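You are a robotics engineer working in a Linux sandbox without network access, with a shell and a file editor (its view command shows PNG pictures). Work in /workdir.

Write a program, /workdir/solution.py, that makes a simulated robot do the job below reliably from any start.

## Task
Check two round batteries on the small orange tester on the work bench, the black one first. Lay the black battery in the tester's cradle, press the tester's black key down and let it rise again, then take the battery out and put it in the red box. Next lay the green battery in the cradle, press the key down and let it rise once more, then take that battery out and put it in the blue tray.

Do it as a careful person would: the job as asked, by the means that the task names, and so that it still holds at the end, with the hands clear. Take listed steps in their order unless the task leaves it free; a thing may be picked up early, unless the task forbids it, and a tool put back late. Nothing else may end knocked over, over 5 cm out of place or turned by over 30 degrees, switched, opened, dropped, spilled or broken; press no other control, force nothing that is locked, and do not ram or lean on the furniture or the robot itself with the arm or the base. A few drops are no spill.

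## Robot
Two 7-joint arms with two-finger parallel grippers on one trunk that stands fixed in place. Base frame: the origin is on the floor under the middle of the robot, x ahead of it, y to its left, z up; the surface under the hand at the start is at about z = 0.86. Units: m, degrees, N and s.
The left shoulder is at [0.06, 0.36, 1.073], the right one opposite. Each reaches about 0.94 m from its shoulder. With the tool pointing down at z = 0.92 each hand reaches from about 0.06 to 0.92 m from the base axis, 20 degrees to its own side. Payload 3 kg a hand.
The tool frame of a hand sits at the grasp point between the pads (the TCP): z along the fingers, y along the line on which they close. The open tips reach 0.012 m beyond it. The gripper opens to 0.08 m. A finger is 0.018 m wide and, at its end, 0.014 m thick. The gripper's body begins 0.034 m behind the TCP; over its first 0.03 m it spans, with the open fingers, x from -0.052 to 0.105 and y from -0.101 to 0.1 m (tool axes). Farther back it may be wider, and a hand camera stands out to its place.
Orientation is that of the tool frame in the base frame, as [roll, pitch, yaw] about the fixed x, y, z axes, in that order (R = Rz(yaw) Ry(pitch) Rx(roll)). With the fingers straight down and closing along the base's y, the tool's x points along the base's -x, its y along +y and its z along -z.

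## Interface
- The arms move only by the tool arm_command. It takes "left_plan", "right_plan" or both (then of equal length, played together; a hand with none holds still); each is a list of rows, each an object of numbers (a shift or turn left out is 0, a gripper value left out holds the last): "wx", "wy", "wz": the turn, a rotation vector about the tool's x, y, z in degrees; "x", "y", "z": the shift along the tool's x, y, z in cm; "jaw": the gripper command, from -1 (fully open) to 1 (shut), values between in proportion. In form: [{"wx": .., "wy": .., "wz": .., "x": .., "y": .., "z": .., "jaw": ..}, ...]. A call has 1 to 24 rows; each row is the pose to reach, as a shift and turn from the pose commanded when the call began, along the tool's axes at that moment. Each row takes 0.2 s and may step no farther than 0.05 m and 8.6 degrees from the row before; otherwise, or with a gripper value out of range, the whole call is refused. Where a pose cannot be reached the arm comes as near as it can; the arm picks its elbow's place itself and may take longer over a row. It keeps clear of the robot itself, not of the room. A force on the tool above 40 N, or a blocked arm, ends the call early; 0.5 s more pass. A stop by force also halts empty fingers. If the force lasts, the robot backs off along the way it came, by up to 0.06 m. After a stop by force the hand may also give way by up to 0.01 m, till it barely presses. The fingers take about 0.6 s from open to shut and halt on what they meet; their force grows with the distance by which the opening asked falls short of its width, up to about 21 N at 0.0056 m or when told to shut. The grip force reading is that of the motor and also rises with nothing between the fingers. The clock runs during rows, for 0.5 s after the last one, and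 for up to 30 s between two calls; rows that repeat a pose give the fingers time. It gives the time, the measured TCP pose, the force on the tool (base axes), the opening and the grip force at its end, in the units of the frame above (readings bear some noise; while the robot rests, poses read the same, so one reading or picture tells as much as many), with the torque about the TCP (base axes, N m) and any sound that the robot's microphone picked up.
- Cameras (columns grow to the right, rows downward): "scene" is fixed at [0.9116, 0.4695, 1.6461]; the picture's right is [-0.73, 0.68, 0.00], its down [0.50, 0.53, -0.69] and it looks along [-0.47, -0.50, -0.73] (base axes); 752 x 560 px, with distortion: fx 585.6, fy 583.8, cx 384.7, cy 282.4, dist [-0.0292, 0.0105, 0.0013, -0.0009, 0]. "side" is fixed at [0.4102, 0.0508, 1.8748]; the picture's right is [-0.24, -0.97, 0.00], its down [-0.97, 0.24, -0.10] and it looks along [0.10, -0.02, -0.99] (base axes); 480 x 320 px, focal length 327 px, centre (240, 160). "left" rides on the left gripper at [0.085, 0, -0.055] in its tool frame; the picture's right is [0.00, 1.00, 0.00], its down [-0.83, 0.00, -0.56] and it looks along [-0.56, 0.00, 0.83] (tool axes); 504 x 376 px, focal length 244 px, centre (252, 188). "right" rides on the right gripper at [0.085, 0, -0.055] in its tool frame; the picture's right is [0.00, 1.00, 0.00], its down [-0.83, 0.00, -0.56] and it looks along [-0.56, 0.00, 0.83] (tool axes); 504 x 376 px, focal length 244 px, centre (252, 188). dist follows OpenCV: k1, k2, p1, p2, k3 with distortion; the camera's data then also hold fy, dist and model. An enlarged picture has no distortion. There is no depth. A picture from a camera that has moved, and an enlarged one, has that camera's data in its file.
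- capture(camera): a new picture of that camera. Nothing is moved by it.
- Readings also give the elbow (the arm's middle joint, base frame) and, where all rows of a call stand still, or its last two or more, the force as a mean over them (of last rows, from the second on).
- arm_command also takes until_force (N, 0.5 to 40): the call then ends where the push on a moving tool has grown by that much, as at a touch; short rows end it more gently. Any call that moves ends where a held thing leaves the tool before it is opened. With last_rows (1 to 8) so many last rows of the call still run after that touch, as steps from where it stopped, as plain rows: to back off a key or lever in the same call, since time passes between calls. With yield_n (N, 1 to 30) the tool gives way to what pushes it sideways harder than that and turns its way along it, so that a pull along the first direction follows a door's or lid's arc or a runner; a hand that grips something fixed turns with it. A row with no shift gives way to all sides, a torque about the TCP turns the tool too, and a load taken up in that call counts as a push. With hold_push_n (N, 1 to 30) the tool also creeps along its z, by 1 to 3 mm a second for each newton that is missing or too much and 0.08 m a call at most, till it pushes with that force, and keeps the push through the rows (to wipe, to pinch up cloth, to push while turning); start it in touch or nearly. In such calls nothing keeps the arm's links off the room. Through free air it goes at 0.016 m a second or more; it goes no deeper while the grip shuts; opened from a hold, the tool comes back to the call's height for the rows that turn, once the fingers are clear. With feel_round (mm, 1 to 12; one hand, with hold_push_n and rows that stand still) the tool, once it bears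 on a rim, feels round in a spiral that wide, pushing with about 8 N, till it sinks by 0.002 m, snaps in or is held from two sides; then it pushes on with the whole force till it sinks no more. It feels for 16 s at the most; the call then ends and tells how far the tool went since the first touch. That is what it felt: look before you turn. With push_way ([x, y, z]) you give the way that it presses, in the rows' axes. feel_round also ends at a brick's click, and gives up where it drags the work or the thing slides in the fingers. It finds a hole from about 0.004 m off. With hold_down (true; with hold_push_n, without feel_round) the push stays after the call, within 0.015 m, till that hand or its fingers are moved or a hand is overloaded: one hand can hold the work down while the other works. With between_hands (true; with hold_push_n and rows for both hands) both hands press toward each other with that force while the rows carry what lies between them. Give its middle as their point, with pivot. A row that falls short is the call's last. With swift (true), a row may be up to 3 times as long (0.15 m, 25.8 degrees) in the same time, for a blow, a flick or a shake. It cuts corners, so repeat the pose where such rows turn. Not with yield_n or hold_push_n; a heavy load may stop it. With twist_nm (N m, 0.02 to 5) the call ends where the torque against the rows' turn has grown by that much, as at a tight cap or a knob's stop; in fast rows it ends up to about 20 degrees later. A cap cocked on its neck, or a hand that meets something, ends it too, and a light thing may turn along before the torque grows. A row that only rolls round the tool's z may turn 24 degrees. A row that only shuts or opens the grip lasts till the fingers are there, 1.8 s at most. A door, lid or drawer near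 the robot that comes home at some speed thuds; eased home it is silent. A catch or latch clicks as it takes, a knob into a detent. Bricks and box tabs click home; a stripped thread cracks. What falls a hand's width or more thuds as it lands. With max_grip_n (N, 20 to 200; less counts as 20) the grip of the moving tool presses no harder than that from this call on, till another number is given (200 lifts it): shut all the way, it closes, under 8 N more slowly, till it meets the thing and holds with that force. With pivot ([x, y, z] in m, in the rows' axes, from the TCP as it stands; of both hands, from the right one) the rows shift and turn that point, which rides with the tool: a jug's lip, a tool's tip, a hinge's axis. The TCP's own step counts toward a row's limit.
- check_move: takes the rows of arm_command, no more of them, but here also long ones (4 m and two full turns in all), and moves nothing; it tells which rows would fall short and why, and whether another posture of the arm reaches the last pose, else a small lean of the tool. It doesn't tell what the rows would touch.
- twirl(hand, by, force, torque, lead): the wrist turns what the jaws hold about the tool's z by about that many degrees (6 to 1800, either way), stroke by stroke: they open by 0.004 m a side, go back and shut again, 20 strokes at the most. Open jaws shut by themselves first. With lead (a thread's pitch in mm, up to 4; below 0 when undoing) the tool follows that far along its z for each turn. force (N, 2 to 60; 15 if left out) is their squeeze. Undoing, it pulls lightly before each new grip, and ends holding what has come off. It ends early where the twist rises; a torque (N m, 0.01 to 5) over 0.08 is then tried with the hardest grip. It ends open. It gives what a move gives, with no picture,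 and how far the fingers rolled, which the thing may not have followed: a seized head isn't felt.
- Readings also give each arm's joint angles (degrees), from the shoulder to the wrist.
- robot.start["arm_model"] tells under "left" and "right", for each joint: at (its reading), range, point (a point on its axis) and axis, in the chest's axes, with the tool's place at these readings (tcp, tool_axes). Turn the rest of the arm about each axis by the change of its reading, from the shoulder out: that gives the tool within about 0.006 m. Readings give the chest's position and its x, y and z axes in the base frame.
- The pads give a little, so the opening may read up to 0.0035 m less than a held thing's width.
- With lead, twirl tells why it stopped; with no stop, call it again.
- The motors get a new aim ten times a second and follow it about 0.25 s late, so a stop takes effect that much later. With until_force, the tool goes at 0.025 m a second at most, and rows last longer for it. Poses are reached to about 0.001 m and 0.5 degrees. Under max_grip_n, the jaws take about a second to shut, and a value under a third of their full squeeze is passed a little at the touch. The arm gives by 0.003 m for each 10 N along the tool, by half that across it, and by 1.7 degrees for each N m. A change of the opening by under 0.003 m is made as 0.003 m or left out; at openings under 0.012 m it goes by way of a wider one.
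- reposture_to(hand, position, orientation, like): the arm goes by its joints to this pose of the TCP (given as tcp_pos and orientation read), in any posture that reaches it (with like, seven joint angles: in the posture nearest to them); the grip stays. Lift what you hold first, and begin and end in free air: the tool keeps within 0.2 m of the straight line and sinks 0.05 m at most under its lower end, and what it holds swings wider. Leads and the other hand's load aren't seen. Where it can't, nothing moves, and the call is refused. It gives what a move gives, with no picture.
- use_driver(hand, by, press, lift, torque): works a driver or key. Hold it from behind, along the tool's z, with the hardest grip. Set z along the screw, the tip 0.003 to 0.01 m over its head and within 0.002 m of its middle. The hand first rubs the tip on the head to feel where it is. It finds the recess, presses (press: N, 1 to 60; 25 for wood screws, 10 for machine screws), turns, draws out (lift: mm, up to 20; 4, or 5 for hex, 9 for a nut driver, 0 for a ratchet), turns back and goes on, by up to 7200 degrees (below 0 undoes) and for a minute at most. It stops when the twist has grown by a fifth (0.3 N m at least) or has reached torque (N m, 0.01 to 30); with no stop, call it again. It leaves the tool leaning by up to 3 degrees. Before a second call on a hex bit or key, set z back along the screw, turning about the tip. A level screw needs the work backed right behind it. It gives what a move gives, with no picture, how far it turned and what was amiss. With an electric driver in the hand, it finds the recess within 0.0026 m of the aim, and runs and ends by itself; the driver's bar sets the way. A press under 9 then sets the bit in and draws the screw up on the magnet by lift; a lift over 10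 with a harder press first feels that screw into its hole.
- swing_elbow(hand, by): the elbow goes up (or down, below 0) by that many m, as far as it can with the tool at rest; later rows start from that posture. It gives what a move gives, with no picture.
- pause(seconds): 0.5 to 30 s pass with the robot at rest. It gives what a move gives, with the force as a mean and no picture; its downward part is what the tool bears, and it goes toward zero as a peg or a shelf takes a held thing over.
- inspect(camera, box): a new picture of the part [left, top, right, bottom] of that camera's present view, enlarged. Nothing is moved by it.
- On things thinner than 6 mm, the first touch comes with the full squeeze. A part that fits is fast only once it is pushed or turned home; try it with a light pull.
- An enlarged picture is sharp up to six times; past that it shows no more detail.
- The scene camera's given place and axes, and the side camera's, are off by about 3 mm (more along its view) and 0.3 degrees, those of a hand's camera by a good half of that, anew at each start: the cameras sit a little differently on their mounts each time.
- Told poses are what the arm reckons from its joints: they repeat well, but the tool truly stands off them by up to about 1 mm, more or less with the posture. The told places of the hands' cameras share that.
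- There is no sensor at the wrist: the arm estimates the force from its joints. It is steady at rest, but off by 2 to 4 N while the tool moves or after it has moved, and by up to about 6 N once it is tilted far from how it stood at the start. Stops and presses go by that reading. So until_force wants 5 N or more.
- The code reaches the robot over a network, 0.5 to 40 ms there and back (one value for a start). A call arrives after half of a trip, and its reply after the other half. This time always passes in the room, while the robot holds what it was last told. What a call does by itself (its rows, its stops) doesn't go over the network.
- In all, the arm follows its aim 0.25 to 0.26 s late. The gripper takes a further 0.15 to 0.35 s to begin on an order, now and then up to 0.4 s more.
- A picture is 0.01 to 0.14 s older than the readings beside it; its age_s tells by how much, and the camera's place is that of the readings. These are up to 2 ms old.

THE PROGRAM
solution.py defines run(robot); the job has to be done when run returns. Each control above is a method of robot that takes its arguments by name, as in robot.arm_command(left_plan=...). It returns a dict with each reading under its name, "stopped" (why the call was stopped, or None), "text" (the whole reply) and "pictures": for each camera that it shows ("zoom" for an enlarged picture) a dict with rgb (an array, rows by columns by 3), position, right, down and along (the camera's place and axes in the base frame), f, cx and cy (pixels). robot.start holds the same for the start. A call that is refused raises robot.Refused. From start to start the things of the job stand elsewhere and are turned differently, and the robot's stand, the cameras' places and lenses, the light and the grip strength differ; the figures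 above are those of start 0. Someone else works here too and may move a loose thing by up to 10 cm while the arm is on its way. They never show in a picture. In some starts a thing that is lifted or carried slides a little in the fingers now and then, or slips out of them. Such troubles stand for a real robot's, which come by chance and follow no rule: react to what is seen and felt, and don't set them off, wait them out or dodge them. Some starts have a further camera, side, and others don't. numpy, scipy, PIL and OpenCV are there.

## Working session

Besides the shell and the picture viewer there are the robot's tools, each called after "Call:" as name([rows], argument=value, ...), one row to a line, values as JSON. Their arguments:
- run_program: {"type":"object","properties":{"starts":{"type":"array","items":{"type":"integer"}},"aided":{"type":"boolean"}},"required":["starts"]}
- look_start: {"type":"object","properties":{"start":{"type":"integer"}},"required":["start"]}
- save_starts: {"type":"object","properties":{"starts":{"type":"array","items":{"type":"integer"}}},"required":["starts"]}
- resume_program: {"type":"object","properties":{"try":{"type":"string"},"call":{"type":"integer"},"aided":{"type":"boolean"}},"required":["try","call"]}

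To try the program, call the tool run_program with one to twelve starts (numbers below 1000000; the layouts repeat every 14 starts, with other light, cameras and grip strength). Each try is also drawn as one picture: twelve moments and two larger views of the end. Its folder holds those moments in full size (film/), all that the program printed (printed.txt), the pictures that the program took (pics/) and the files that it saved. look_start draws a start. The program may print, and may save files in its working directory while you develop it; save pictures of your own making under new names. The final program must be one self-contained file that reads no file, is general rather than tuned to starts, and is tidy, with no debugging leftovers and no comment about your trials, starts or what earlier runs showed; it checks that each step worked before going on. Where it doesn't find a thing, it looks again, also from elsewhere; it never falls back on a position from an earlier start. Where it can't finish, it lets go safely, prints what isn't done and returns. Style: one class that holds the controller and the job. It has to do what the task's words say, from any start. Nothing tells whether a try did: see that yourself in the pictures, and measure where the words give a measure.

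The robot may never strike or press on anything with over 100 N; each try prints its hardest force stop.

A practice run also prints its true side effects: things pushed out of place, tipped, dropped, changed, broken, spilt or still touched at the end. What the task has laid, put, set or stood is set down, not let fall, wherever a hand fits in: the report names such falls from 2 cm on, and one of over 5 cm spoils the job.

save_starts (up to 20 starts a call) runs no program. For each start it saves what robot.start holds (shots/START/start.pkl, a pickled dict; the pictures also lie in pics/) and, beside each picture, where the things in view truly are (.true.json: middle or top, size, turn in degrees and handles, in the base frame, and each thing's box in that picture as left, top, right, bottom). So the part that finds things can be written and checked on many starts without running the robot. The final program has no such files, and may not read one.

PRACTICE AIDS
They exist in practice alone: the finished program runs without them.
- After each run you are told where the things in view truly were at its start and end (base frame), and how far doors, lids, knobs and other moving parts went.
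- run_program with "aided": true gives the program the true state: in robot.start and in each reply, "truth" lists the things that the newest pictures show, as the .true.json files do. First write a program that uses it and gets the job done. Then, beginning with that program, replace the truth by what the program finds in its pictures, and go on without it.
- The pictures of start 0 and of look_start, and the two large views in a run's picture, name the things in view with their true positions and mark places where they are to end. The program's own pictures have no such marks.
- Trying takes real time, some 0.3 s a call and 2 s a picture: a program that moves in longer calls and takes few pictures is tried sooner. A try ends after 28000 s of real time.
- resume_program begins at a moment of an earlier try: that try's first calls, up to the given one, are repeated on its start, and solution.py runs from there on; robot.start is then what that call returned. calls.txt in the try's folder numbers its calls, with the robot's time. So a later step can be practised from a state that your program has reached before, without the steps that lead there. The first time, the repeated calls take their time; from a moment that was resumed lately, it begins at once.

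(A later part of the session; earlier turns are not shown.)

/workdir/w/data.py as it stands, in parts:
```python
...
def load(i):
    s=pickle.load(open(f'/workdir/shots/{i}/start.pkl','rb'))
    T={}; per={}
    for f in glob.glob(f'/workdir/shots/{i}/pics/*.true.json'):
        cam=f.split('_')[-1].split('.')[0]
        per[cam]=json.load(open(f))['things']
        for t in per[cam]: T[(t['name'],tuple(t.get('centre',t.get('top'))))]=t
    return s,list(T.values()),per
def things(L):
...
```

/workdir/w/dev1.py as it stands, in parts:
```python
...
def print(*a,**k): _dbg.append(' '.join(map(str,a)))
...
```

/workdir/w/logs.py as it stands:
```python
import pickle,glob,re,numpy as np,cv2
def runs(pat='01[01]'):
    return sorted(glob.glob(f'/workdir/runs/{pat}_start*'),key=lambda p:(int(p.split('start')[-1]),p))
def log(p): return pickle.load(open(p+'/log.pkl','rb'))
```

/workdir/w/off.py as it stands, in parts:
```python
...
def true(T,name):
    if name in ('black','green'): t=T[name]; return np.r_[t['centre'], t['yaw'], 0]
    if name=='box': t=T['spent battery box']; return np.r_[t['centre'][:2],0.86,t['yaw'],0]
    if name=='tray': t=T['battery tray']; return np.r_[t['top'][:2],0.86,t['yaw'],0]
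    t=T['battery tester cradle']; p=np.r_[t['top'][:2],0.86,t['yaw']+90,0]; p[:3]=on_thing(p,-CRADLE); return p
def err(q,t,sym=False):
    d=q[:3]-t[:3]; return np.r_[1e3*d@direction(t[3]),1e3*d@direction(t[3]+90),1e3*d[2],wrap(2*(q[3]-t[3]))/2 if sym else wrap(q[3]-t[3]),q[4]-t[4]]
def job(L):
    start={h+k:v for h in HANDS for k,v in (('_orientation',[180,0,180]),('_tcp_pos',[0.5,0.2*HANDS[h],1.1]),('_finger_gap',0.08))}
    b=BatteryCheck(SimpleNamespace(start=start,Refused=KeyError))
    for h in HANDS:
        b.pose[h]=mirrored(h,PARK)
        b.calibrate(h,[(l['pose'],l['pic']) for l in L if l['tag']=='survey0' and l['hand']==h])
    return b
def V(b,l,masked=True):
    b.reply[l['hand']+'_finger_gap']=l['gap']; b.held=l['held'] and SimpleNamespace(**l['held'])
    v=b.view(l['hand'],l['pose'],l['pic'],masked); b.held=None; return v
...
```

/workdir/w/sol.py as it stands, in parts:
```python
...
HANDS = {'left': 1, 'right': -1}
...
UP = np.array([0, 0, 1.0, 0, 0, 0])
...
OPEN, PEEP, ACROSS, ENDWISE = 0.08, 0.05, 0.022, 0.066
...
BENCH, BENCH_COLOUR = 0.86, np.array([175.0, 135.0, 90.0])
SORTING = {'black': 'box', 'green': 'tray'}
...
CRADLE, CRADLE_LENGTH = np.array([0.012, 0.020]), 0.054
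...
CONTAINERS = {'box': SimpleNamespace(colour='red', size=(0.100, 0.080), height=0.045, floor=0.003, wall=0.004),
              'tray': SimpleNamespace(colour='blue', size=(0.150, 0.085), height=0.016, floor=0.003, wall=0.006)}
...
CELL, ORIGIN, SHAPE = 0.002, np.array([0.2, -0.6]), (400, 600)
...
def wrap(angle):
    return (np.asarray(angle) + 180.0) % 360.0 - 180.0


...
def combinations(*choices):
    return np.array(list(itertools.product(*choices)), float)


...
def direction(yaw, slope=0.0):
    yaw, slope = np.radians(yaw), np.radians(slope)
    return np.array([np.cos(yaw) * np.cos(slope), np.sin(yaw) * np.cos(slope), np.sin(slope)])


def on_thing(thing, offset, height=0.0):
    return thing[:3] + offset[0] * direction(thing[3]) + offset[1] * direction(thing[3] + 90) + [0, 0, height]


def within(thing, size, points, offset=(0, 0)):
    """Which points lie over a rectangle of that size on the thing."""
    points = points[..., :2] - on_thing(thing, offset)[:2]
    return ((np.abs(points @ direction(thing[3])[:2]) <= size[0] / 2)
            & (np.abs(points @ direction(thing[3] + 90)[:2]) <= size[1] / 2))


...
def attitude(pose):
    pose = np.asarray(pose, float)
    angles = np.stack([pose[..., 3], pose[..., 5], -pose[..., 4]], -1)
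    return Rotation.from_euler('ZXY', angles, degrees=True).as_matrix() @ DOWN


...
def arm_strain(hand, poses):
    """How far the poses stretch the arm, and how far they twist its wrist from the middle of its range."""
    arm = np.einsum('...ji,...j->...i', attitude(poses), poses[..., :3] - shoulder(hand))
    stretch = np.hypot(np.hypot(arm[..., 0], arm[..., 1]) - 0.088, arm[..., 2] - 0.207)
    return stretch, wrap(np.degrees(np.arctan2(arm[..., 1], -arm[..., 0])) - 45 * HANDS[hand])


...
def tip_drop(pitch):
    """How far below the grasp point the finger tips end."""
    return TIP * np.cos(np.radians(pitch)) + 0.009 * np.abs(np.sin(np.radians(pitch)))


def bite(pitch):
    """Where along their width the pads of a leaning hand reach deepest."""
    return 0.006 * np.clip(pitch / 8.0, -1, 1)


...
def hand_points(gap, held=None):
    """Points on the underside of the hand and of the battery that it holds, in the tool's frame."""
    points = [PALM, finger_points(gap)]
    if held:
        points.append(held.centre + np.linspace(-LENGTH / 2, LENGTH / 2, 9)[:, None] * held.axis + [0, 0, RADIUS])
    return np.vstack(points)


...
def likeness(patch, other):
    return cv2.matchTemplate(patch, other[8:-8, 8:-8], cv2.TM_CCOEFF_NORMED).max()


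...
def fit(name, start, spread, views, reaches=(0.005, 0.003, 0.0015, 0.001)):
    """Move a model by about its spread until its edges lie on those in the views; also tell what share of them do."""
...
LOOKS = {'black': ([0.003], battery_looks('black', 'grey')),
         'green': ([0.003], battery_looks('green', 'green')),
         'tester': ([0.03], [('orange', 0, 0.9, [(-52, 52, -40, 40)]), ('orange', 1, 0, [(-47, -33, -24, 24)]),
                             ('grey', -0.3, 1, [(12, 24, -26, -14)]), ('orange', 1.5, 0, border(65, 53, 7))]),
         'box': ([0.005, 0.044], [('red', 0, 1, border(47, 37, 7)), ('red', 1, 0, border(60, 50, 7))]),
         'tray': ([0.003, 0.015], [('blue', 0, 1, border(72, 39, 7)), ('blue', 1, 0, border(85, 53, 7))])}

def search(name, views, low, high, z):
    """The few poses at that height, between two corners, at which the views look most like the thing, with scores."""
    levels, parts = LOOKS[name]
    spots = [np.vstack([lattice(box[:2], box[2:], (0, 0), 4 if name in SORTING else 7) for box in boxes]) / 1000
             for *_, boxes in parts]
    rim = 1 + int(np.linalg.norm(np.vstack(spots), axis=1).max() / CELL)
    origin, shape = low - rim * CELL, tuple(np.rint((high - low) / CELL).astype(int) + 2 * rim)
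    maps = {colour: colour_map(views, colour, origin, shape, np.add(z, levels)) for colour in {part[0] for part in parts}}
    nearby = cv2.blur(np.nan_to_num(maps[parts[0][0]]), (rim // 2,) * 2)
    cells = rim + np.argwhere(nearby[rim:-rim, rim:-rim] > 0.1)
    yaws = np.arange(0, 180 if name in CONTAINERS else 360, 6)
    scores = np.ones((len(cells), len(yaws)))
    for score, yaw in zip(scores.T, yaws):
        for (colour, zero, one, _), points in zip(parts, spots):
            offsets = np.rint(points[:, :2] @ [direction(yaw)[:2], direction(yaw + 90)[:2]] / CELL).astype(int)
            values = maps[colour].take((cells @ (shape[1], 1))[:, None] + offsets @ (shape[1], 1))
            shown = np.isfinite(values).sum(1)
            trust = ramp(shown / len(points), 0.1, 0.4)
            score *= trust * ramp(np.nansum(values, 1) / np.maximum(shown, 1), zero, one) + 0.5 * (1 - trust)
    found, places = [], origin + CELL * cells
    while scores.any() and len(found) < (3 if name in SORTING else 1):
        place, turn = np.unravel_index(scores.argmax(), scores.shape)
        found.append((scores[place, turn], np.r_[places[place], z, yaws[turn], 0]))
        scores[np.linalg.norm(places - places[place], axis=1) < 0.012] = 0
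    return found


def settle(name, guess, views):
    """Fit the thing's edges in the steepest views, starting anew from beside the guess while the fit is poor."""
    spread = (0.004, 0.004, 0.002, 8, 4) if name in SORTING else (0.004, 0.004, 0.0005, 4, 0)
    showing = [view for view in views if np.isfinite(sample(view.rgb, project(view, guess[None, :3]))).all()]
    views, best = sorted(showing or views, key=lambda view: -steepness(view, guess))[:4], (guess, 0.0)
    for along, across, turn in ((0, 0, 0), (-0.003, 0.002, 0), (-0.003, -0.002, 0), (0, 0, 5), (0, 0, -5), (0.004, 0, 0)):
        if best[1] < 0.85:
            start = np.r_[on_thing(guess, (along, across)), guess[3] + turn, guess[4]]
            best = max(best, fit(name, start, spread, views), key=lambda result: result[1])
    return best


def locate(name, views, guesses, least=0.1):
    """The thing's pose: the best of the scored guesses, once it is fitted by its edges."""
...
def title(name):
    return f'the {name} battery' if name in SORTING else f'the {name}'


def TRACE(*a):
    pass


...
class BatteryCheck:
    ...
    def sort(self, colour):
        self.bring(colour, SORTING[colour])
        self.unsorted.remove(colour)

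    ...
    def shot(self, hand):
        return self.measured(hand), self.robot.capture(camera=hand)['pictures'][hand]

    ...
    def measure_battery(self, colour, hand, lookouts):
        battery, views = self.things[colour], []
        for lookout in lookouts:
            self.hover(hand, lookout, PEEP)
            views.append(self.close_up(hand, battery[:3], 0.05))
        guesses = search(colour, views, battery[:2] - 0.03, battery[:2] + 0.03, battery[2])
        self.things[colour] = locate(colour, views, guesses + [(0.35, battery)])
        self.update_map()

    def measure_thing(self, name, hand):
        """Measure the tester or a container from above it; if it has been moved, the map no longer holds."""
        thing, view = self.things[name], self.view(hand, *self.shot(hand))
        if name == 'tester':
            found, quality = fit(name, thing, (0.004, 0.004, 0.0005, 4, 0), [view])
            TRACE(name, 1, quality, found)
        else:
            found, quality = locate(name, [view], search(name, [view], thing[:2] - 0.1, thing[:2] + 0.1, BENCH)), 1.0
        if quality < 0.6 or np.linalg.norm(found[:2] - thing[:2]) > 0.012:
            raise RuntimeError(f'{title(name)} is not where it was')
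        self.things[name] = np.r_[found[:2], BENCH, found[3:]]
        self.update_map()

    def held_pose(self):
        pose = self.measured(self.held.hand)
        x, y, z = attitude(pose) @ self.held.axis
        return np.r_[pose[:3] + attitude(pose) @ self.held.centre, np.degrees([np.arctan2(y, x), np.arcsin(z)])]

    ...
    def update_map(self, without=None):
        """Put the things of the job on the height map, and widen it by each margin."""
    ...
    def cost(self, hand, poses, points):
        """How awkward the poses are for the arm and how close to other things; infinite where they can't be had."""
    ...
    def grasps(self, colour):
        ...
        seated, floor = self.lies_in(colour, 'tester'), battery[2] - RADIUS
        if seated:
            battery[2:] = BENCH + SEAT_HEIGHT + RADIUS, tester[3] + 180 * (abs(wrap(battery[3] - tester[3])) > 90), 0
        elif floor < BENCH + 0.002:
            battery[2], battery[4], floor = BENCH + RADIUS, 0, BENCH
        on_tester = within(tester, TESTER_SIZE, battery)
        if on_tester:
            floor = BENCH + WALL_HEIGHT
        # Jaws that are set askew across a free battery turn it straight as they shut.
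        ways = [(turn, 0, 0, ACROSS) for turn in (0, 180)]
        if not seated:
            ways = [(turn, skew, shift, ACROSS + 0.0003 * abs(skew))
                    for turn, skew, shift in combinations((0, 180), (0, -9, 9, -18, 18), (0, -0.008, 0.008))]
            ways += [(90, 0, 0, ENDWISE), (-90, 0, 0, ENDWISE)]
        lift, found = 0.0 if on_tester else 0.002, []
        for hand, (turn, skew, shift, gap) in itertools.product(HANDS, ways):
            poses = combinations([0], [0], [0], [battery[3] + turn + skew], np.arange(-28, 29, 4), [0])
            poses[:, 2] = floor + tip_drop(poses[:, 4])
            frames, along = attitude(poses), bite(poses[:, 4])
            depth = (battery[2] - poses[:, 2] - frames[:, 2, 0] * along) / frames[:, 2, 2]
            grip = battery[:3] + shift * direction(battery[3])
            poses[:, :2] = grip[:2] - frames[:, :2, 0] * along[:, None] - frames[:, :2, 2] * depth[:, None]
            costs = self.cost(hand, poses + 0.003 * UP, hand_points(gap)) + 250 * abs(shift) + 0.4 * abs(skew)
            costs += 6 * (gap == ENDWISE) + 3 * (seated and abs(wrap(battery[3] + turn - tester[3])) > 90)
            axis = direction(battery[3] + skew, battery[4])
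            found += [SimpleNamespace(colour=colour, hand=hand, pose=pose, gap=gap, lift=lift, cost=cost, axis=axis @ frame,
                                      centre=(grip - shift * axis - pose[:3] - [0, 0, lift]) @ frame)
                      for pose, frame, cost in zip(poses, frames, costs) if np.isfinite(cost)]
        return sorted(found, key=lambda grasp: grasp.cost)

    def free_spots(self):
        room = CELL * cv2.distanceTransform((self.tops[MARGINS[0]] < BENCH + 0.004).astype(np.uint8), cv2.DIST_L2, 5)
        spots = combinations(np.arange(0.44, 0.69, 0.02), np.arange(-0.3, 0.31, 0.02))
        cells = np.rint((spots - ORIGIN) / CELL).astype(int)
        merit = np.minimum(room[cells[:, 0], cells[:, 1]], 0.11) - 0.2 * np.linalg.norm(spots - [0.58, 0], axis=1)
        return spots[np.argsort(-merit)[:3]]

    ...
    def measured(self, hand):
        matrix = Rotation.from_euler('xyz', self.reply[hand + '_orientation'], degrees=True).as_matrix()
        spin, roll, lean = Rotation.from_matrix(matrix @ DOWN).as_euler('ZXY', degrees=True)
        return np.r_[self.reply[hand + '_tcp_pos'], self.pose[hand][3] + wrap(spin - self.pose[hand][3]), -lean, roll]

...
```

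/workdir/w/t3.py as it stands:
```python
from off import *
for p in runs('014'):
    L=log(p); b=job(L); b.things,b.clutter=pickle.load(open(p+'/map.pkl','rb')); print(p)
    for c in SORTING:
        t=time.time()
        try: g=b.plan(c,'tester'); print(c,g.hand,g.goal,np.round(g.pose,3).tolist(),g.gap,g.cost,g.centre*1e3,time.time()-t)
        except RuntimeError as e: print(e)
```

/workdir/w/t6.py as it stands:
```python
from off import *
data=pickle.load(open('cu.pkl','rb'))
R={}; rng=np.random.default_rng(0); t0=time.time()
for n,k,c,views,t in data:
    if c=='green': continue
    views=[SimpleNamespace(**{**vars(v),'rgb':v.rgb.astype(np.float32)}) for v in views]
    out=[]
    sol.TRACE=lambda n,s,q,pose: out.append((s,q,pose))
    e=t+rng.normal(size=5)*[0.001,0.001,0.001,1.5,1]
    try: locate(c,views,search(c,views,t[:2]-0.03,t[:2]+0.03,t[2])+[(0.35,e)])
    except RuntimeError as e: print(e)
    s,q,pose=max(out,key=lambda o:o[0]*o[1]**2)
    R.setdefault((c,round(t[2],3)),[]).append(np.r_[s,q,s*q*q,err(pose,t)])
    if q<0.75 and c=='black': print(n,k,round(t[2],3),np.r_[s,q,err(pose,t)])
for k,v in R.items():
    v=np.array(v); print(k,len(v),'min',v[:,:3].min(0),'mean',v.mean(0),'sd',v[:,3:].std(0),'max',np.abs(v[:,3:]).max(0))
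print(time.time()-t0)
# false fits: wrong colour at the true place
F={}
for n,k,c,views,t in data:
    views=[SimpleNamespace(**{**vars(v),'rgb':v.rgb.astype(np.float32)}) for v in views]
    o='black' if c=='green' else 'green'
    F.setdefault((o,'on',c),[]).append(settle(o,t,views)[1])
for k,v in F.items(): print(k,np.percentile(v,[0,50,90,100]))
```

View /workdir/w/a.png

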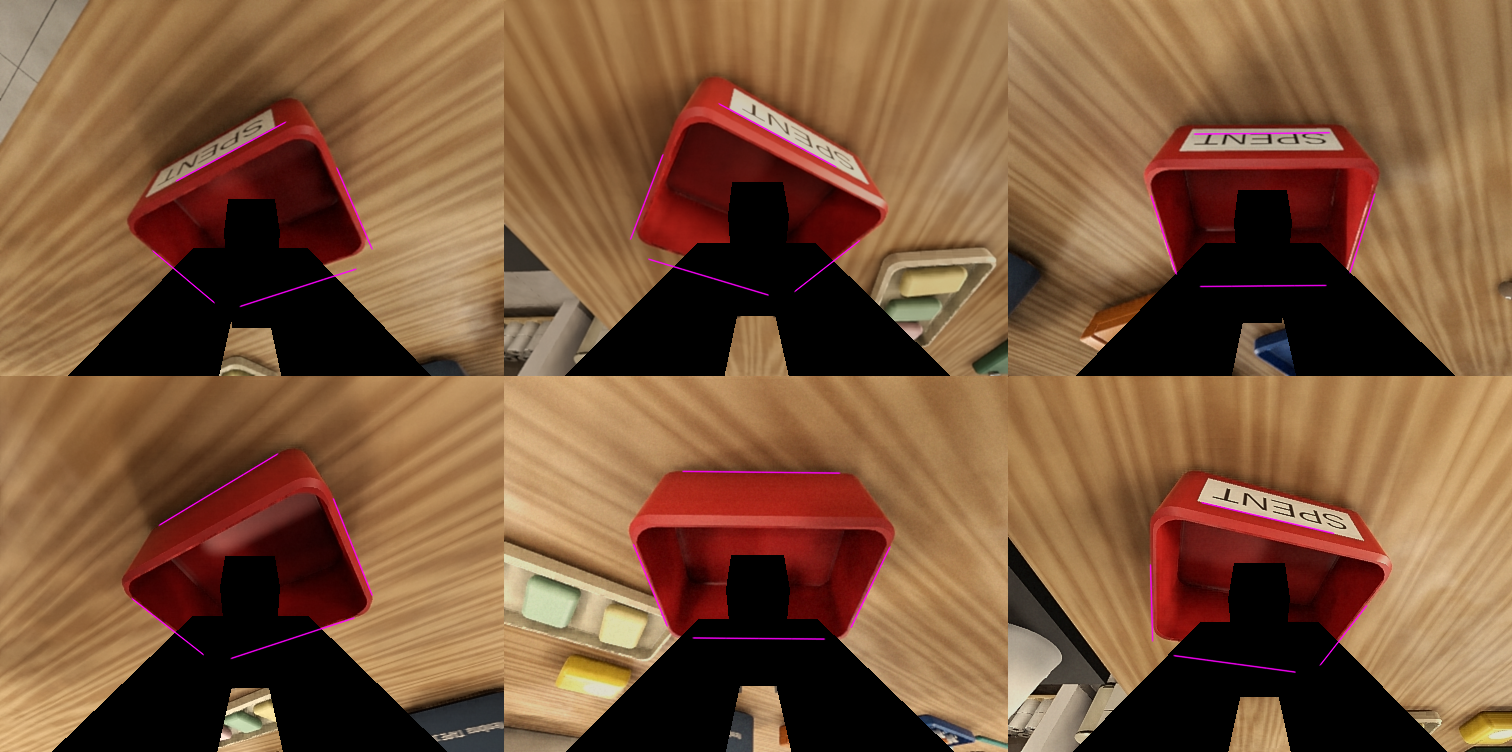

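```bash
cd /workdir/w; cat > t7.py <<'EOF'
from off import *
R={}; rng=np.random.default_rng(1)
for p in runs('01[01]'):
    L=log(p); b=job(L); disp=[]
    for l in L:
        if not l['tag'].startswith('goal_') or l['key']=='zoom': continue
        v=V(b,l); n=l['tag'][5:]; t=true(l['truth'],n)
        for k in range(3):
            f,q=fit(n,t+rng.normal(size=5)*[0.001,0.001,0,0.7,0],(0.003,0.003,0.0005,3,0),[v])
            R.setdefault((n,'same'),[]).append(np.r_[q,np.abs(err(f,t))])
        for k in range(12):
            d=rng.uniform(0.005,0.1)*direction(rng.uniform(0,360))
            f,q=fit(n,t+np.r_[d,0,0],(0.003,0.003,0.0005,3,0),[v]); e=np.linalg.norm(err(f,t)[:2])
            R.setdefault((n,'moved'),[]).append(np.r_[q*(e>3),e,np.linalg.norm(d)*1e3])
for k,v in R.items():
    v=np.array(v); print(k,len(v),'min',v.min(0),'mean',v.mean(0),'max',v.max(0))
    if k[1]=='moved': print(v[np.argsort(-v[:,0])[:8]])
    else: print(np.sort(v[:,0])[:10])
EOF
python t7.py; sed -i 's/+\[(0.35,e)\]//; s/^# false fits.*/sys.exit()/' t6.py; python t6.py
```

```text
('tester', 'same') 222 min [0.86 0.02 0.   0.   0.   0.  ] mean [0.99 0.3  0.3  0.19 0.14 0.  ] max [1.   1.2  0.71 0.57 1.14 0.  ]
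[0.86 0.86 0.86 0.86 0.86 0.86 0.89 0.89 0.89 0.89]
('tester', 'moved') 888 min [0.   0.1  5.28] mean [ 0.14 52.12 52.37] max [  0.6  102.72  99.69]
[[ 0.6   3.13  8.25]
 [ 0.56  3.04 10.6 ]
 [ 0.51 69.01 68.16]
 [ 0.49 56.94 58.29]
 [ 0.47 32.89 30.31]
 [ 0.47 51.07 53.81]
 [ 0.46 57.23 56.03]
 [ 0.46 68.3  68.73]]
('box', 'same') 57 min [0.77 0.02 0.04 0.09 0.06 0.  ] mean [0.97 0.41 0.82 0.65 0.29 0.  ] max [1.   0.89 1.99 1.68 0.6  0.  ]
[0.77 0.77 0.77 0.86 0.86 0.86 0.96 0.96 0.96 0.98]
('box', 'moved') 228 min [0.   3.03 5.55] mean [ 0.15 54.61 54.57] max [  0.79 100.82  99.1 ]
[[ 0.79 22.38 21.89]
 [ 0.77 12.25 10.  ]
 [ 0.7   3.03  8.68]
 [ 0.68  3.85  6.68]
 [ 0.68  3.86  6.87]
 [ 0.64  4.92  8.84]
 [ 0.64  6.4   6.39]
 [ 0.63  7.6  11.5 ]]
('tray', 'same') 72 min [0.62 0.07 0.02 0.   0.   0.  ] mean [0.98 0.73 0.53 0.38 0.19 0.  ] max [1.   1.67 2.03 1.22 1.53 0.  ]
[0.62 0.88 0.88 0.88 0.88 0.88 0.88 0.88 0.88 0.88]
('tray', 'moved') 288 min [0.   0.98 5.04] mean [ 0.17 51.92 52.29] max [  1.   100.12  99.38]
[[ 1.    5.36  7.17]
 [ 0.86 36.32 33.44]
 [ 0.7  13.91 10.21]
 [ 0.69 17.66 20.42]
 [ 0.66  8.14  7.12]
 [ 0.65 12.79 10.34]
 [ 0.65 12.89 15.01]
 [ 0.64 16.83 18.68]]
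the black battery is not to be seen
the black battery is not to be seen
start2 4 0.87 [ 0.17  0.64  1.48 -0.   -0.66 -1.79 -5.61]
the black battery is not to be seen
the black battery is not to be seen
start4 4 0.87 [ 0.22  0.62  0.24  0.41  0.29 -1.2  -1.91]
start9 4 0.889 [ 0.44  0.71  0.28  0.03 -1.68  0.26 -0.52]
the black battery is not to be seen
start10 4 0.87 [ 0.12  0.52  9.27 -1.07 -2.74  0.55  2.31]
the black battery is not to be seen
the black battery is not to be seenTraceback (most recent call last):
  File "/workdir/w/t6.py", line 12, in <module>
    s,q,pose=max(out,key=lambda o:o[0]*o[1]**2)
             ~~~^^^^^^^^^^^^^^^^^^^^^^^^^^^^^^^
ValueError: max() iterable argument is empty
```

```bash
cd /workdir/w; python - <<'EOF'
s=open('sol.py').read()
old=s[s.index("        guesses = search(colour, views, battery[:2] - 0.03"):s.index("    def held_pose")]
new='''        guesses = search(colour, views, battery[:2] - 0.03, battery[:2] + 0.03, battery[2])
        guesses += [(score, battery) for score, _ in guesses[:1]]
        shaded = within(self.things['box'], CONTAINERS['box'].size, battery)
        self.things[colour] = locate(colour, views, guesses, least=0.025 if shaded else 0.1)
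        self.update_map()

    def measure_thing(self, name, hand):
        """Measure the tester or a container from above it; if it has been moved, the map no longer holds."""
        view = self.view(hand, *self.shot(hand))
        found, quality = fit(name, self.things[name], SPREADS[name], [view])
        score = max([0] + [score for score, _ in search(name, [view], found[:2] - 0.002, found[:2] + 0.002, BENCH)])
        TRACE(name, score, quality, found)
        if score * quality ** 2 < 0.25:
            raise RuntimeError(f'{title(name)} is not where it was')
        self.things[name] = np.r_[found[:2], BENCH, found[3:]]
        self.update_map()

'''
s=s.replace(old,new)
s=s.replace('''    spread = (0.004, 0.004, 0.002, 8, 4) if name in SORTING else (0.004, 0.004, 0.0005, 4, 0)
''','')
s=s.replace("fit(name, start, spread, views), key","fit(name, start, SPREADS[name], views), key")
s=s.replace('''

def search(name''','''
SPREADS = {name: (0.004, 0.004, 0.002, 8, 4) if name in SORTING else (0.004, 0.004, 0.0005, 4, 0) for name in LOOKS}


def search(name''')
open('sol.py','w').write(s)
EOF
cat > t7.py <<'EOF'
from off import *
R={}; rng=np.random.default_rng(1)
def m(n,t,v):
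    f,q=fit(n,t,SPREADS[n],[v]); s=max([0]+[s for s,_ in search(n,[v],f[:2]-0.002,f[:2]+0.002,BENCH)]); return f,s,q
for p in runs('01[01]'):
    L=log(p); b=job(L); disp=[]
    for l in L:
        if not l['tag'].startswith(('goal_','key_before')) or l['key']=='zoom': continue
        v=V(b,l); n=l['tag'][5:] if l['tag'][0]=='g' else 'tester'; t=true(l['truth'],n)
        for k in range(2):
            f,s,q=m(n,t+rng.normal(size=5)*[0.001,0.001,0,0.7,0],v)
            R.setdefault((n,'same'),[]).append(np.r_[s*q*q,s,q,np.abs(err(f,t))])
        for k in range(2 if n=='tester' else 10):
            d=rng.uniform(0.005,0.06)*direction(rng.uniform(0,360))
            f,s,q=m(n,t+np.r_[d,0,0],v); e=np.linalg.norm(err(f,t)[:2])
            R.setdefault((n,'moved'),[]).append(np.r_[s*q*q*(e>3),s,q,e,np.linalg.norm(d)*1e3])
for k,v in R.items():
    v=np.array(v); print(k,len(v),'min',v.min(0),'mean',v.mean(0),'max',v.max(0))
    if k[1]=='moved': print(v[np.argsort(-v[:,0])[:8]])
    else: print(np.sort(v[:,0])[:10])
EOF
time python t7.py
```

```text
('tester', 'same') 222 min [0.3  0.34 0.86 0.   0.   0.   0.   0.  ] mean [0.61 0.62 0.99 0.3  0.29 0.21 0.13 0.  ] max [0.79 0.79 1.   1.2  1.01 0.82 0.72 0.  ]
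[0.3  0.31 0.31 0.31 0.34 0.34 0.34 0.34 0.36 0.36]
('tester', 'moved') 222 min [0.   0.   0.   0.26 5.4 ] mean [ 0.01  0.26  0.19 31.76 31.93] max [ 0.08  0.72  1.   63.06 59.97]
[[ 0.08  0.34  0.47  7.09  8.92]
 [ 0.07  0.37  0.43  7.76  9.03]
 [ 0.06  0.3   0.46  5.65  8.43]
 [ 0.06  0.27  0.49 48.89 49.39]
 [ 0.06  0.4   0.38 31.41 24.22]
 [ 0.05  0.4   0.34 48.19 53.7 ]
 [ 0.04  0.25  0.41 33.47 34.95]
 [ 0.04  0.23  0.43  8.15  9.5 ]]
('box', 'same') 38 min [0.28 0.45 0.77 0.02 0.04 0.1  0.06 0.  ] mean [0.65 0.68 0.97 0.41 0.82 0.65 0.29 0.  ] max [0.93 0.93 1.   0.89 2.   1.68 0.6  0.  ]
[0.28 0.28 0.33 0.33 0.47 0.47 0.48 0.48 0.55 0.55]
('box', 'moved') 190 min [0.   0.   0.   0.25 5.04] mean [ 0.05  0.31  0.27 30.61 31.2 ] max [ 0.7   0.91  1.   60.72 59.22]
[[ 0.7   0.7   1.   11.82 10.69]
 [ 0.67  0.72  0.96 12.95 15.27]
 [ 0.59  0.69  0.92 13.62 17.51]
 [ 0.38  0.62  0.78  3.8   7.46]
 [ 0.38  0.67  0.75  9.28 13.32]
 [ 0.34  0.72  0.69  9.38 10.39]
 [ 0.34  0.72  0.69 10.05 11.44]
 [ 0.34  0.61  0.74  4.93  7.57]]
('tray', 'same') 48 min [0.   0.   0.88 0.12 0.02 0.   0.   0.  ] mean [0.67 0.7  0.98 0.73 0.52 0.38 0.17 0.  ] max [0.92 0.92 1.   1.68 1.25 1.21 0.49 0.  ]
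[0.   0.   0.   0.   0.   0.   0.   0.   0.57 0.57]
('tray', 'moved') 240 min [0.   0.   0.   0.31 5.01] mean [ 0.04  0.42  0.24 31.45 32.18] max [ 0.43  0.92  1.   60.27 59.54]
[[ 0.43  0.63  0.83 11.58 11.47]
 [ 0.39  0.79  0.7  15.06 16.18]
 [ 0.39  0.65  0.77  4.49  8.19]
 [ 0.37  0.73  0.71 14.65 21.77]
 [ 0.34  0.87  0.62  7.6   7.6 ]
 [ 0.33  0.66  0.71 15.6  11.78]
 [ 0.32  0.7   0.68 10.83 10.87]
 [ 0.29  0.64  0.68 17.96 18.68]]
real	0m35.327s
user	0m35.857s
sys	0m0.634s
```

```bash
cd /workdir/w; python - <<'EOF'
s=open('sol.py').read()
old=s[s.index("        view = self.view(hand, *self.shot(hand))\n        found, quality"):s.index("            raise RuntimeError(f'{title(name)} is not where it was')")]
new='''        found, quality = fit(name, self.things[name], SPREADS[name], [self.view(hand, *self.shot(hand))])
        TRACE(name, 1, quality, found)
        if quality < 0.65:
'''
s=s.replace(old,new)
open('sol.py','w').write(s)
EOF
cat > t2.py <<'EOF'
from off import *
p=runs('014')[0]; print(p)
L=log(p); b=job(L); b.things,b.clutter=pickle.load(open(p+'/map.pkl','rb'))
b.update_map(without='black'); bat=b.things['black']; bat[2]=0.8667
for hand,turn in (('right',180),('left',90),('right',90)):
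  for skew in (0,9,18,27,-18):
    for shift in (0,-0.008,-0.014):
      if turn==90 and (skew or shift): continue
      row=[]
      for pitch in (16,20,24,28,32,36):
        g=np.array([0,0,BENCH+tip_drop(pitch),bat[3]+turn+skew,pitch,0]); F=attitude(g)
        depth=(bat[2]-g[2]-F[2,0]*0.006)/F[2,2]; grip=bat[:3]+shift*direction(bat[3]); g[:2]=grip[:2]-F[:2,0]*0.006-F[:2,2]*depth
        pts=hand_points(0.026 if turn==180 else ENDWISE); G=(g+0.003*UP)
        world=G[:3]+pts@F.T; cells=np.rint((world[:,:2]-ORIGIN)/CELL).astype(int); h=world[:,2]-b.tops[0.002][cells[:,0],cells[:,1]]
        row.append('%.3f %5.1f %s'%(max(arm_strain(hand,G)[0],arm_strain(hand,G+0.045*UP)[0]),h.min()*1e3,np.rint(pts[h.argmin()]*1e3).astype(int)))
      print(hand,skew,shift,' | '.join(row))
EOF
python t2.py
```

```text
/workdir/runs/014_start29
right 0 0 0.727  -5.4 [ 19 -98 -31] | 0.715  -7.7 [  22 -103  -42] | 0.705 -13.8 [ 19 -98 -31] | 0.695 -15.7 [ 19 -98 -31] | 0.687 -17.8 [ 19 -98 -31] | 0.679 -28.0 [  22 -103  -42]
right 0 -0.008 0.734  -0.7 [  22 -103  -42] | 0.723  -7.0 [ 19 -98 -31] | 0.712  -8.8 [ 19 -98 -31] | 0.703 -12.4 [  22 -103  -42] | 0.694 -15.1 [  22 -103  -42] | 0.687 -18.4 [ 70  14 -43]
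right 0 -0.014 0.739   3.0 [ 9 13 12] | 0.728  -1.0 [ 84  14 -43] | 0.718  -7.3 [ 84  14 -43] | 0.708 -10.4 [ 77  14 -43] | 0.700 -16.4 [ 77  14 -43] | 0.692 -22.5 [ 77  14 -43]
right 9 0 0.730   3.0 [ 9 13 12] | 0.719   2.3 [  22 -103  -42] | 0.710 -47.8 [105 -14 -43] | 0.701 -55.5 [105 -14 -43] | 0.693 -12.8 [ 19 -98 -31] | 0.686 -18.0 [  22 -103  -42]
right 9 -0.008 0.737   3.0 [ 9 13 12] | 0.727   3.0 [ 9 13 12] | 0.717   0.0 [  22 -103  -42] | 0.708  -2.4 [  22 -103  -42] | 0.700  -5.1 [  22 -103  -42] | 0.693 -13.0 [  22 -103  -42]
right 9 -0.014 0.743   3.0 [ 9 13 12] | 0.732   3.0 [ 9 13 12] | 0.723  -1.6 [ 70  14 -43] | 0.714  -7.1 [ 70  14 -43] | 0.706 -12.7 [ 70  14 -43] | 0.698 -18.4 [ 70  14 -43]
right 18 0 0.735 -37.6 [105 -14 -43] | 0.725 -45.2 [105 -14 -43] | 0.716 -52.8 [105 -14 -43] | 0.708 -60.5 [105 -14 -43] | 0.701 -68.2 [105 -14 -43] | 0.695 -75.9 [105 -14 -43]
right 18 -0.008 0.742   3.0 [ 9 13 12] | 0.732 -40.2 [105 -14 -43] | 0.724 -47.8 [105 -14 -43] | 0.716 -55.5 [105 -14 -43] | 0.708 -63.2 [105 -14 -43] | 0.702 -70.9 [105 -14 -43]
right 18 -0.014 0.748   3.0 [ 9 13 12] | 0.738   3.0 [ 9 13 12] | 0.729   3.0 [ 9 13 12] | 0.721   3.0 [ 9 13 12] | 0.714  -1.2 [105 -14 -43] | 0.707  -8.9 [105 -14 -43]
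right 27 0 0.741 -37.6 [105 -14 -43] | 0.732 -45.2 [105 -14 -43] | 0.725 -52.8 [105 -14 -43] | 0.718 -60.5 [105 -14 -43] | 0.712 -68.2 [105 -14 -43] | 0.706 -75.9 [105 -14 -43]
right 27 -0.008 0.748 -37.6 [105 -14 -43] | 0.739 -45.2 [105 -14 -43] | 0.732 -52.8 [105 -14 -43] | 0.725 -60.5 [105 -14 -43] | 0.719 -68.2 [105 -14 -43] | 0.713 -75.9 [105 -14 -43]
right 27 -0.014 0.753   3.0 [ 9 13 12] | 0.745 -40.2 [105 -14 -43] | 0.737 -47.8 [105 -14 -43] | 0.730 -55.5 [105 -14 -43] | 0.724 -63.2 [105 -14 -43] | 0.718  -8.9 [105 -14 -43]
right -18 0 0.723 -15.7 [  22 -103  -42] | 0.711 -22.0 [ 19 -98 -31] | 0.700 -23.8 [ 19 -98 -31] | 0.690 -25.7 [ 19 -98 -31] | 0.681 -32.8 [ 19 -98 -31] | 0.673 -36.9 [105  14 -43]
right -18 -0.008 0.730 -10.7 [  22 -103  -42] | 0.718 -12.7 [  22 -103  -42] | 0.707 -20.0 [  22 -103  -42] | 0.697 -22.4 [  22 -103  -42] | 0.688 -29.2 [105   7 -43] | 0.681 -36.9 [105   7 -43]
right -18 -0.014 0.736  -3.3 [ 11 -98 -31] | 0.724  -6.2 [105   0 -43] | 0.713 -13.8 [105   0 -43] | 0.703 -21.5 [105   0 -43] | 0.694 -29.2 [105   0 -43] | 0.686 -36.9 [105   0 -43]
left 0 0 0.738  -2.6 [ 11 -53 -14] | 0.726  -3.3 [ 11 -53 -14] | 0.716  -4.1 [ 11 -53 -14] | 0.706  -5.1 [ 70 -14 -43] | 0.697 -10.7 [ 70 -14 -43] | 0.690  -8.9 [105 -14 -43]
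right 0 0 0.755  -2.6 [ 11 -53 -14] | 0.750  -3.3 [ 11 -53 -14] | 0.746  -4.1 [ 11 -53 -14] | 0.742  -5.1 [ 70 -14 -43] | 0.739 -10.7 [ 70 -14 -43] | 0.736  -8.9 [105 -14 -43]
```

```bash
cd /workdir/w; python - <<'EOF'
s=open('sol.py').read()
old=s[s.index("        # Jaws that are set askew"):s.index("    def free_spots")]
new='''        # Jaws that are set askew across a free battery turn it straight as they shut.
        ways = [(ACROSS, (0, 180), (0,), (0,), (0,))]
        if not seated:
            ways = [(ACROSS, (0, 180), (0,), (0, -0.008, 0.008), (0, -6, 6)), (ENDWISE, (90, -90), (0,), (0,), (0,)),
                    (ACROSS + 0.005, (0, 180), (-18, -9, 9, 18), (0, -0.008, 0.008), (0, -6, 6))]
        found = []
        for hand, (gap, *choices) in itertools.product(HANDS, ways):
            turns, skews, shifts, rolls, pitches = combinations(*choices, np.arange(-28, 29, 4)).T
            rocked = (gap / 2 + 0.014) * np.abs(np.sin(np.radians(rolls)))
            lifts = np.maximum(0.002 * (not on_tester) - rocked, 0)
            poses = np.c_[np.zeros((len(turns), 2)), floor + tip_drop(pitches) + rocked, battery[3] + turns + skews,
                          pitches, rolls]
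            frames, grips = attitude(poses), battery[:3] + shifts[:, None] * direction(battery[3])
            pads = bite(pitches)[:, None] * frames[..., 0]
            depths = (battery[2] - poses[:, 2] - pads[:, 2]) / frames[:, 2, 2]
            poses[:, :2] = (grips - pads - depths[:, None] * frames[..., 2])[:, :2]
            costs = self.cost(hand, poses + 0.003 * UP, hand_points(gap)) + 6 * (gap == ENDWISE)
            costs += 250 * np.abs(shifts) + 0.4 * np.abs(skews) + 0.6 * np.abs(rolls)
            costs += 3 * seated * (np.abs(wrap(poses[:, 3] - tester[3])) > 90)
            for k in np.flatnonzero(np.isfinite(costs)):
                axis = direction(battery[3] + skews[k], battery[4])
                centre = grips[k] - shifts[k] * axis - (poses[k] + lifts[k] * UP)[:3]
                found.append(SimpleNamespace(colour=colour, hand=hand, pose=poses[k], gap=gap, lift=lifts[k], cost=costs[k],
                                             axis=axis @ frames[k], centre=centre @ frames[k]))
        return sorted(found, key=lambda grasp: grasp.cost)

'''
s=s.replace(old,new)
open('sol.py','w').write(s)
EOF
python t3.py
```

```text
/workdir/runs/014_start29
black right bench [0.849, -0.012, 0.877, 405.987, 20.0, -6.0] 0.022 12.210094269431753 [ 6.  -0.   8.8] 0.13059496879577637
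green left tester [0.455, 0.025, 0.873, 197.929, 4.0, 0.0] 0.022 1.4117672814615552 [ 3.14 -0.    7.7 ] 0.4055192470550537
/workdir/runs/014_start34
black left tester [0.48, -0.053, 0.874, 230.683, 12.0, 0.0] 0.022 2.0754233989220614 [ 6.42 -0.    7.74] 0.31522607803344727
green left tester [0.436, 0.063, 0.874, 336.145, 12.0, 0.0] 0.022 2.144454121170029 [6.42 0.   7.74] 0.3659381866455078
/workdir/runs/014_start36
black right tester [0.461, -0.18, 0.872, 118.685, 0.0, 0.0] 0.022 0.8979806847267712 [0.  0.  7.3] 0.2949652671813965
green right tester [0.321, 0.046, 0.872, 112.311, 0.0, 0.0] 0.022 0.7402769619061325 [0.  0.  7.3] 0.23290276527404785
/workdir/runs/014_start40
black right bench [0.722, -0.255, 0.874, 189.215, -12.0, 0.0] 0.066 11.47237884579834 [-6.42  0.    7.74] 0.6388931274414062
green right tester [0.479, -0.145, 0.872, 164.111, 0.0, 0.0] 0.022 1.0678707477190847 [0.  0.  7.3] 0.3698718547821045
```

```bash
cd /workdir/w; cat > dev2.py <<'EOF'

import pickle, traceback, builtins, time as _time
_dbg=[]; _D=[None]
def print(*a,**k):
    _dbg.append('[%6.1f] '%(_D[0].reply['time'] if _D[0] else 0)+' '.join(map(str,a)))
    if str(a[0]).startswith(('Looking','Stopped','Both','FAULT')): builtins.print(_dbg[-1][:200])
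def _r(v,n=1): return np.round(np.asarray(v,float),n).tolist()
def _err(q,t,sym=False):
    d=q[:3]-t[:3]; return _r(np.r_[1e3*d@direction(t[3]),1e3*d@direction(t[3]+90),1e3*d[2],wrap(2*(q[3]-t[3]))/2 if sym else wrap(q[3]-t[3]),q[4]-t[4]])
def TRACE(name,score,quality,pose):
    d=_D[0]; n=d.held.colour if name=='held' else name
    try: e=_err(pose,d.true(n),n in CONTAINERS)
    except KeyError: e=_r(pose,4)
    print('      see',name,'s %.2f q %.2f'%(score,quality),e)
class Dev(BatteryCheck):
    def __init__(s, robot):
        super().__init__(robot); s.log=[]; s.tag='start'; s.truth={}; s.learn(robot.start); s.n={}
    def learn(s, rep):
        for t in rep.get('truth', []):
            n=t['name']
            if n=='rechargeable battery':
                if 'green' not in s.truth:
                    if t['centre'][2]<0.869: s.truth['green']=t
                    continue
                if t['tilt']==0 and t['centre'][2]==0.87 and t['yaw'] in (-177.0,-174.0): s.truth['tray%d'%t['yaw']]=t
                elif t['centre'][2]==0.87 and any(k.startswith('tray-') and abs(v['yaw']-t['yaw'])<3 for k,v in s.truth.items()): pass
                else: s.truth['green']=t
            elif n=='battery': s.truth['black']=t
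            elif n=='battery tray':
                if 'top' in t: s.truth[n]=t
            elif n=='soap scrap': pass
            else: s.truth[n]=t
    def true(s, name):
        T=s.truth
        if name in ('black','green'): t=T[name]; return np.r_[t['centre'], t['yaw'], 0]
        if name=='box': t=T['spent battery box']; return np.r_[t['centre'][:2],0.86,t['yaw'],0]
        if name=='tray': t=T['battery tray']; return np.r_[t['top'][:2],0.86,t['yaw'],0]
        t=T['battery tester cradle']; p=np.r_[t['top'][:2],0.86,t['yaw']+90,0]; p[:3]=on_thing(p,-CRADLE); return p
    def keep(s,hand,pic,key):
        s.log.append(dict(tag=s.tag,pic=pic,key=key,hand=hand,truth=dict(s.truth),pose=s.measured(hand),gap=s.reply[hand+'_finger_gap'],time=s.reply['time'],held=s.held and dict(vars(s.held)),things={k:v.copy() for k,v in s.things.items()}))
    def shot(s,hand):
        rep=s.robot.capture(camera=hand); s.learn(rep); s.keep(hand,rep['pictures'][hand],hand)
        return s.measured(hand),rep['pictures'][hand]
    def view(s,hand,pose,picture,masked=True):
        if picture['f']!=s.robot.start['pictures'][hand]['f']: s.keep(hand,picture,'zoom')
        return super().view(hand,pose,picture,masked)
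    def count(s,k):
        s.n[k]=s.n.get(k,0)+1; return s.n[k]
    def follow(s,hand,*a,**k):
        try: super().follow(hand,*a,**k)
        finally:
            old=dict(s.truth); s.learn(s.reply)
            if s.reply.get('heard'): print('   heard', s.reply['heard'])
            F=s.reply[hand+'_ft_force']
            if np.linalg.norm(F)>14 or s.reply['stopped']: print('   FORCE',F,s.reply['stopped'],s.tag,_r(s.measured(hand),4))
            if s.reply[hand+'_elbow'][2]<1.15: print('   ELBOW',s.reply[hand+'_elbow'],s.tag)
            for k,v in s.truth.items():
                if k in old and 'size' in v and not (s.held and k==s.held.colour):
                    a,b=(np.array(t.get('centre',t.get('top'))) for t in (old[k],v))
                    if np.linalg.norm(a-b)>0.006: print('   MOVED',k,a,b,old[k].get('yaw'),v.get('yaw'),s.tag,{h:_r(s.pose[h][:3],2) for h in HANDS})
    def survey(s):
        s.tag='survey%d'%(s.count('survey')-1); print(s.tag); t=_time.process_time(); super().survey(); print('   cpu',round(_time.process_time()-t,1))
        s.maps=getattr(s,'maps',[])+[({k:v.copy() for k,v in s.things.items()},s.clutter)]
    def measure_battery(s,colour,hand,lookouts):
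        s.tag='battery_'+colour; print('   look',colour,hand); super().measure_battery(colour,hand,lookouts)
    def measure_thing(s,name,hand):
        s.tag='goal_'+name; super().measure_thing(name,hand)
    def measure_held(s):
        s.tag='held_'+s.held.colour; c=s.held.centre; super().measure_held(); print('      in hand',_r(c*1e3),'->',_r(s.held.centre*1e3),'gap',s.reply[s.held.hand+'_finger_gap'])
    def read_display(s,hand):
        s.tag='display'; p=super().read_display(hand); s.patches=getattr(s,'patches',[])+[p]
        print('      display',[round(float(likeness(q,p)),3) for q in s.patches[(len(s.patches)-1)//3*3:-1]],s.reply[hand+'_ft_force'],_r(s.measured(hand),4)); return p
    def plan(s, colour, goal):
        t=_time.process_time(); g=super().plan(colour,goal); print('plan',colour,goal,'->',g.goal,g.hand,_r(g.pose,3),g.gap,round(g.cost,1),'cpu',round(_time.process_time()-t,1)); return g
    def release_pose(s):
        p=super().release_pose(); print('   release',s.held.goal,_r(p,4)); return p
    def touch_down(s,hand,z):
        t=super().touch_down(hand,z); print('   touch',round(1e3*(t-z),1),s.reply[hand+'_ft_force']); return t
    def set_gap(s,hand,gap):
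        super().set_gap(hand,gap); print('   gap',round(gap,3),s.reply[hand+'_finger_gap'],s.reply[hand+'_ft_force'])
#FAULTS
def run(robot):
    d=_D[0]=Dev(robot)
    try: d.run()
    except Exception: print(traceback.format_exc()); builtins.print('FAILED',_dbg[-1][-300:])
    open('dbg.txt','w').write('\n'.join(_dbg)+'\n')
    pickle.dump(d.log,open('log.pkl','wb')); pickle.dump(getattr(d,'maps',[]),open('maps.pkl','wb'))
EOF
cat > mk.sh <<'EOF'
#!/bin/bash
# mk.sh [faultfile]
cd /workdir/w
python - "$@" <<'PY'
import sys
d=open('dev2.py').read()
if len(sys.argv)>1: d=d.replace('#FAULTS',open(sys.argv[1]).read())
open('../solution.py','w').write(open('sol.py').read()+d)
PY
python -c "import ast;ast.parse(open('/workdir/solution.py').read())"
EOF
chmod +x mk.sh; ./mk.sh; rm cu.pkl; df -h /workdir | tail -1; du -sh /workdir/runs
```

```text
/dev/vda        252G  3.8G   78G   5% /
2.0G	/workdir/runs
```

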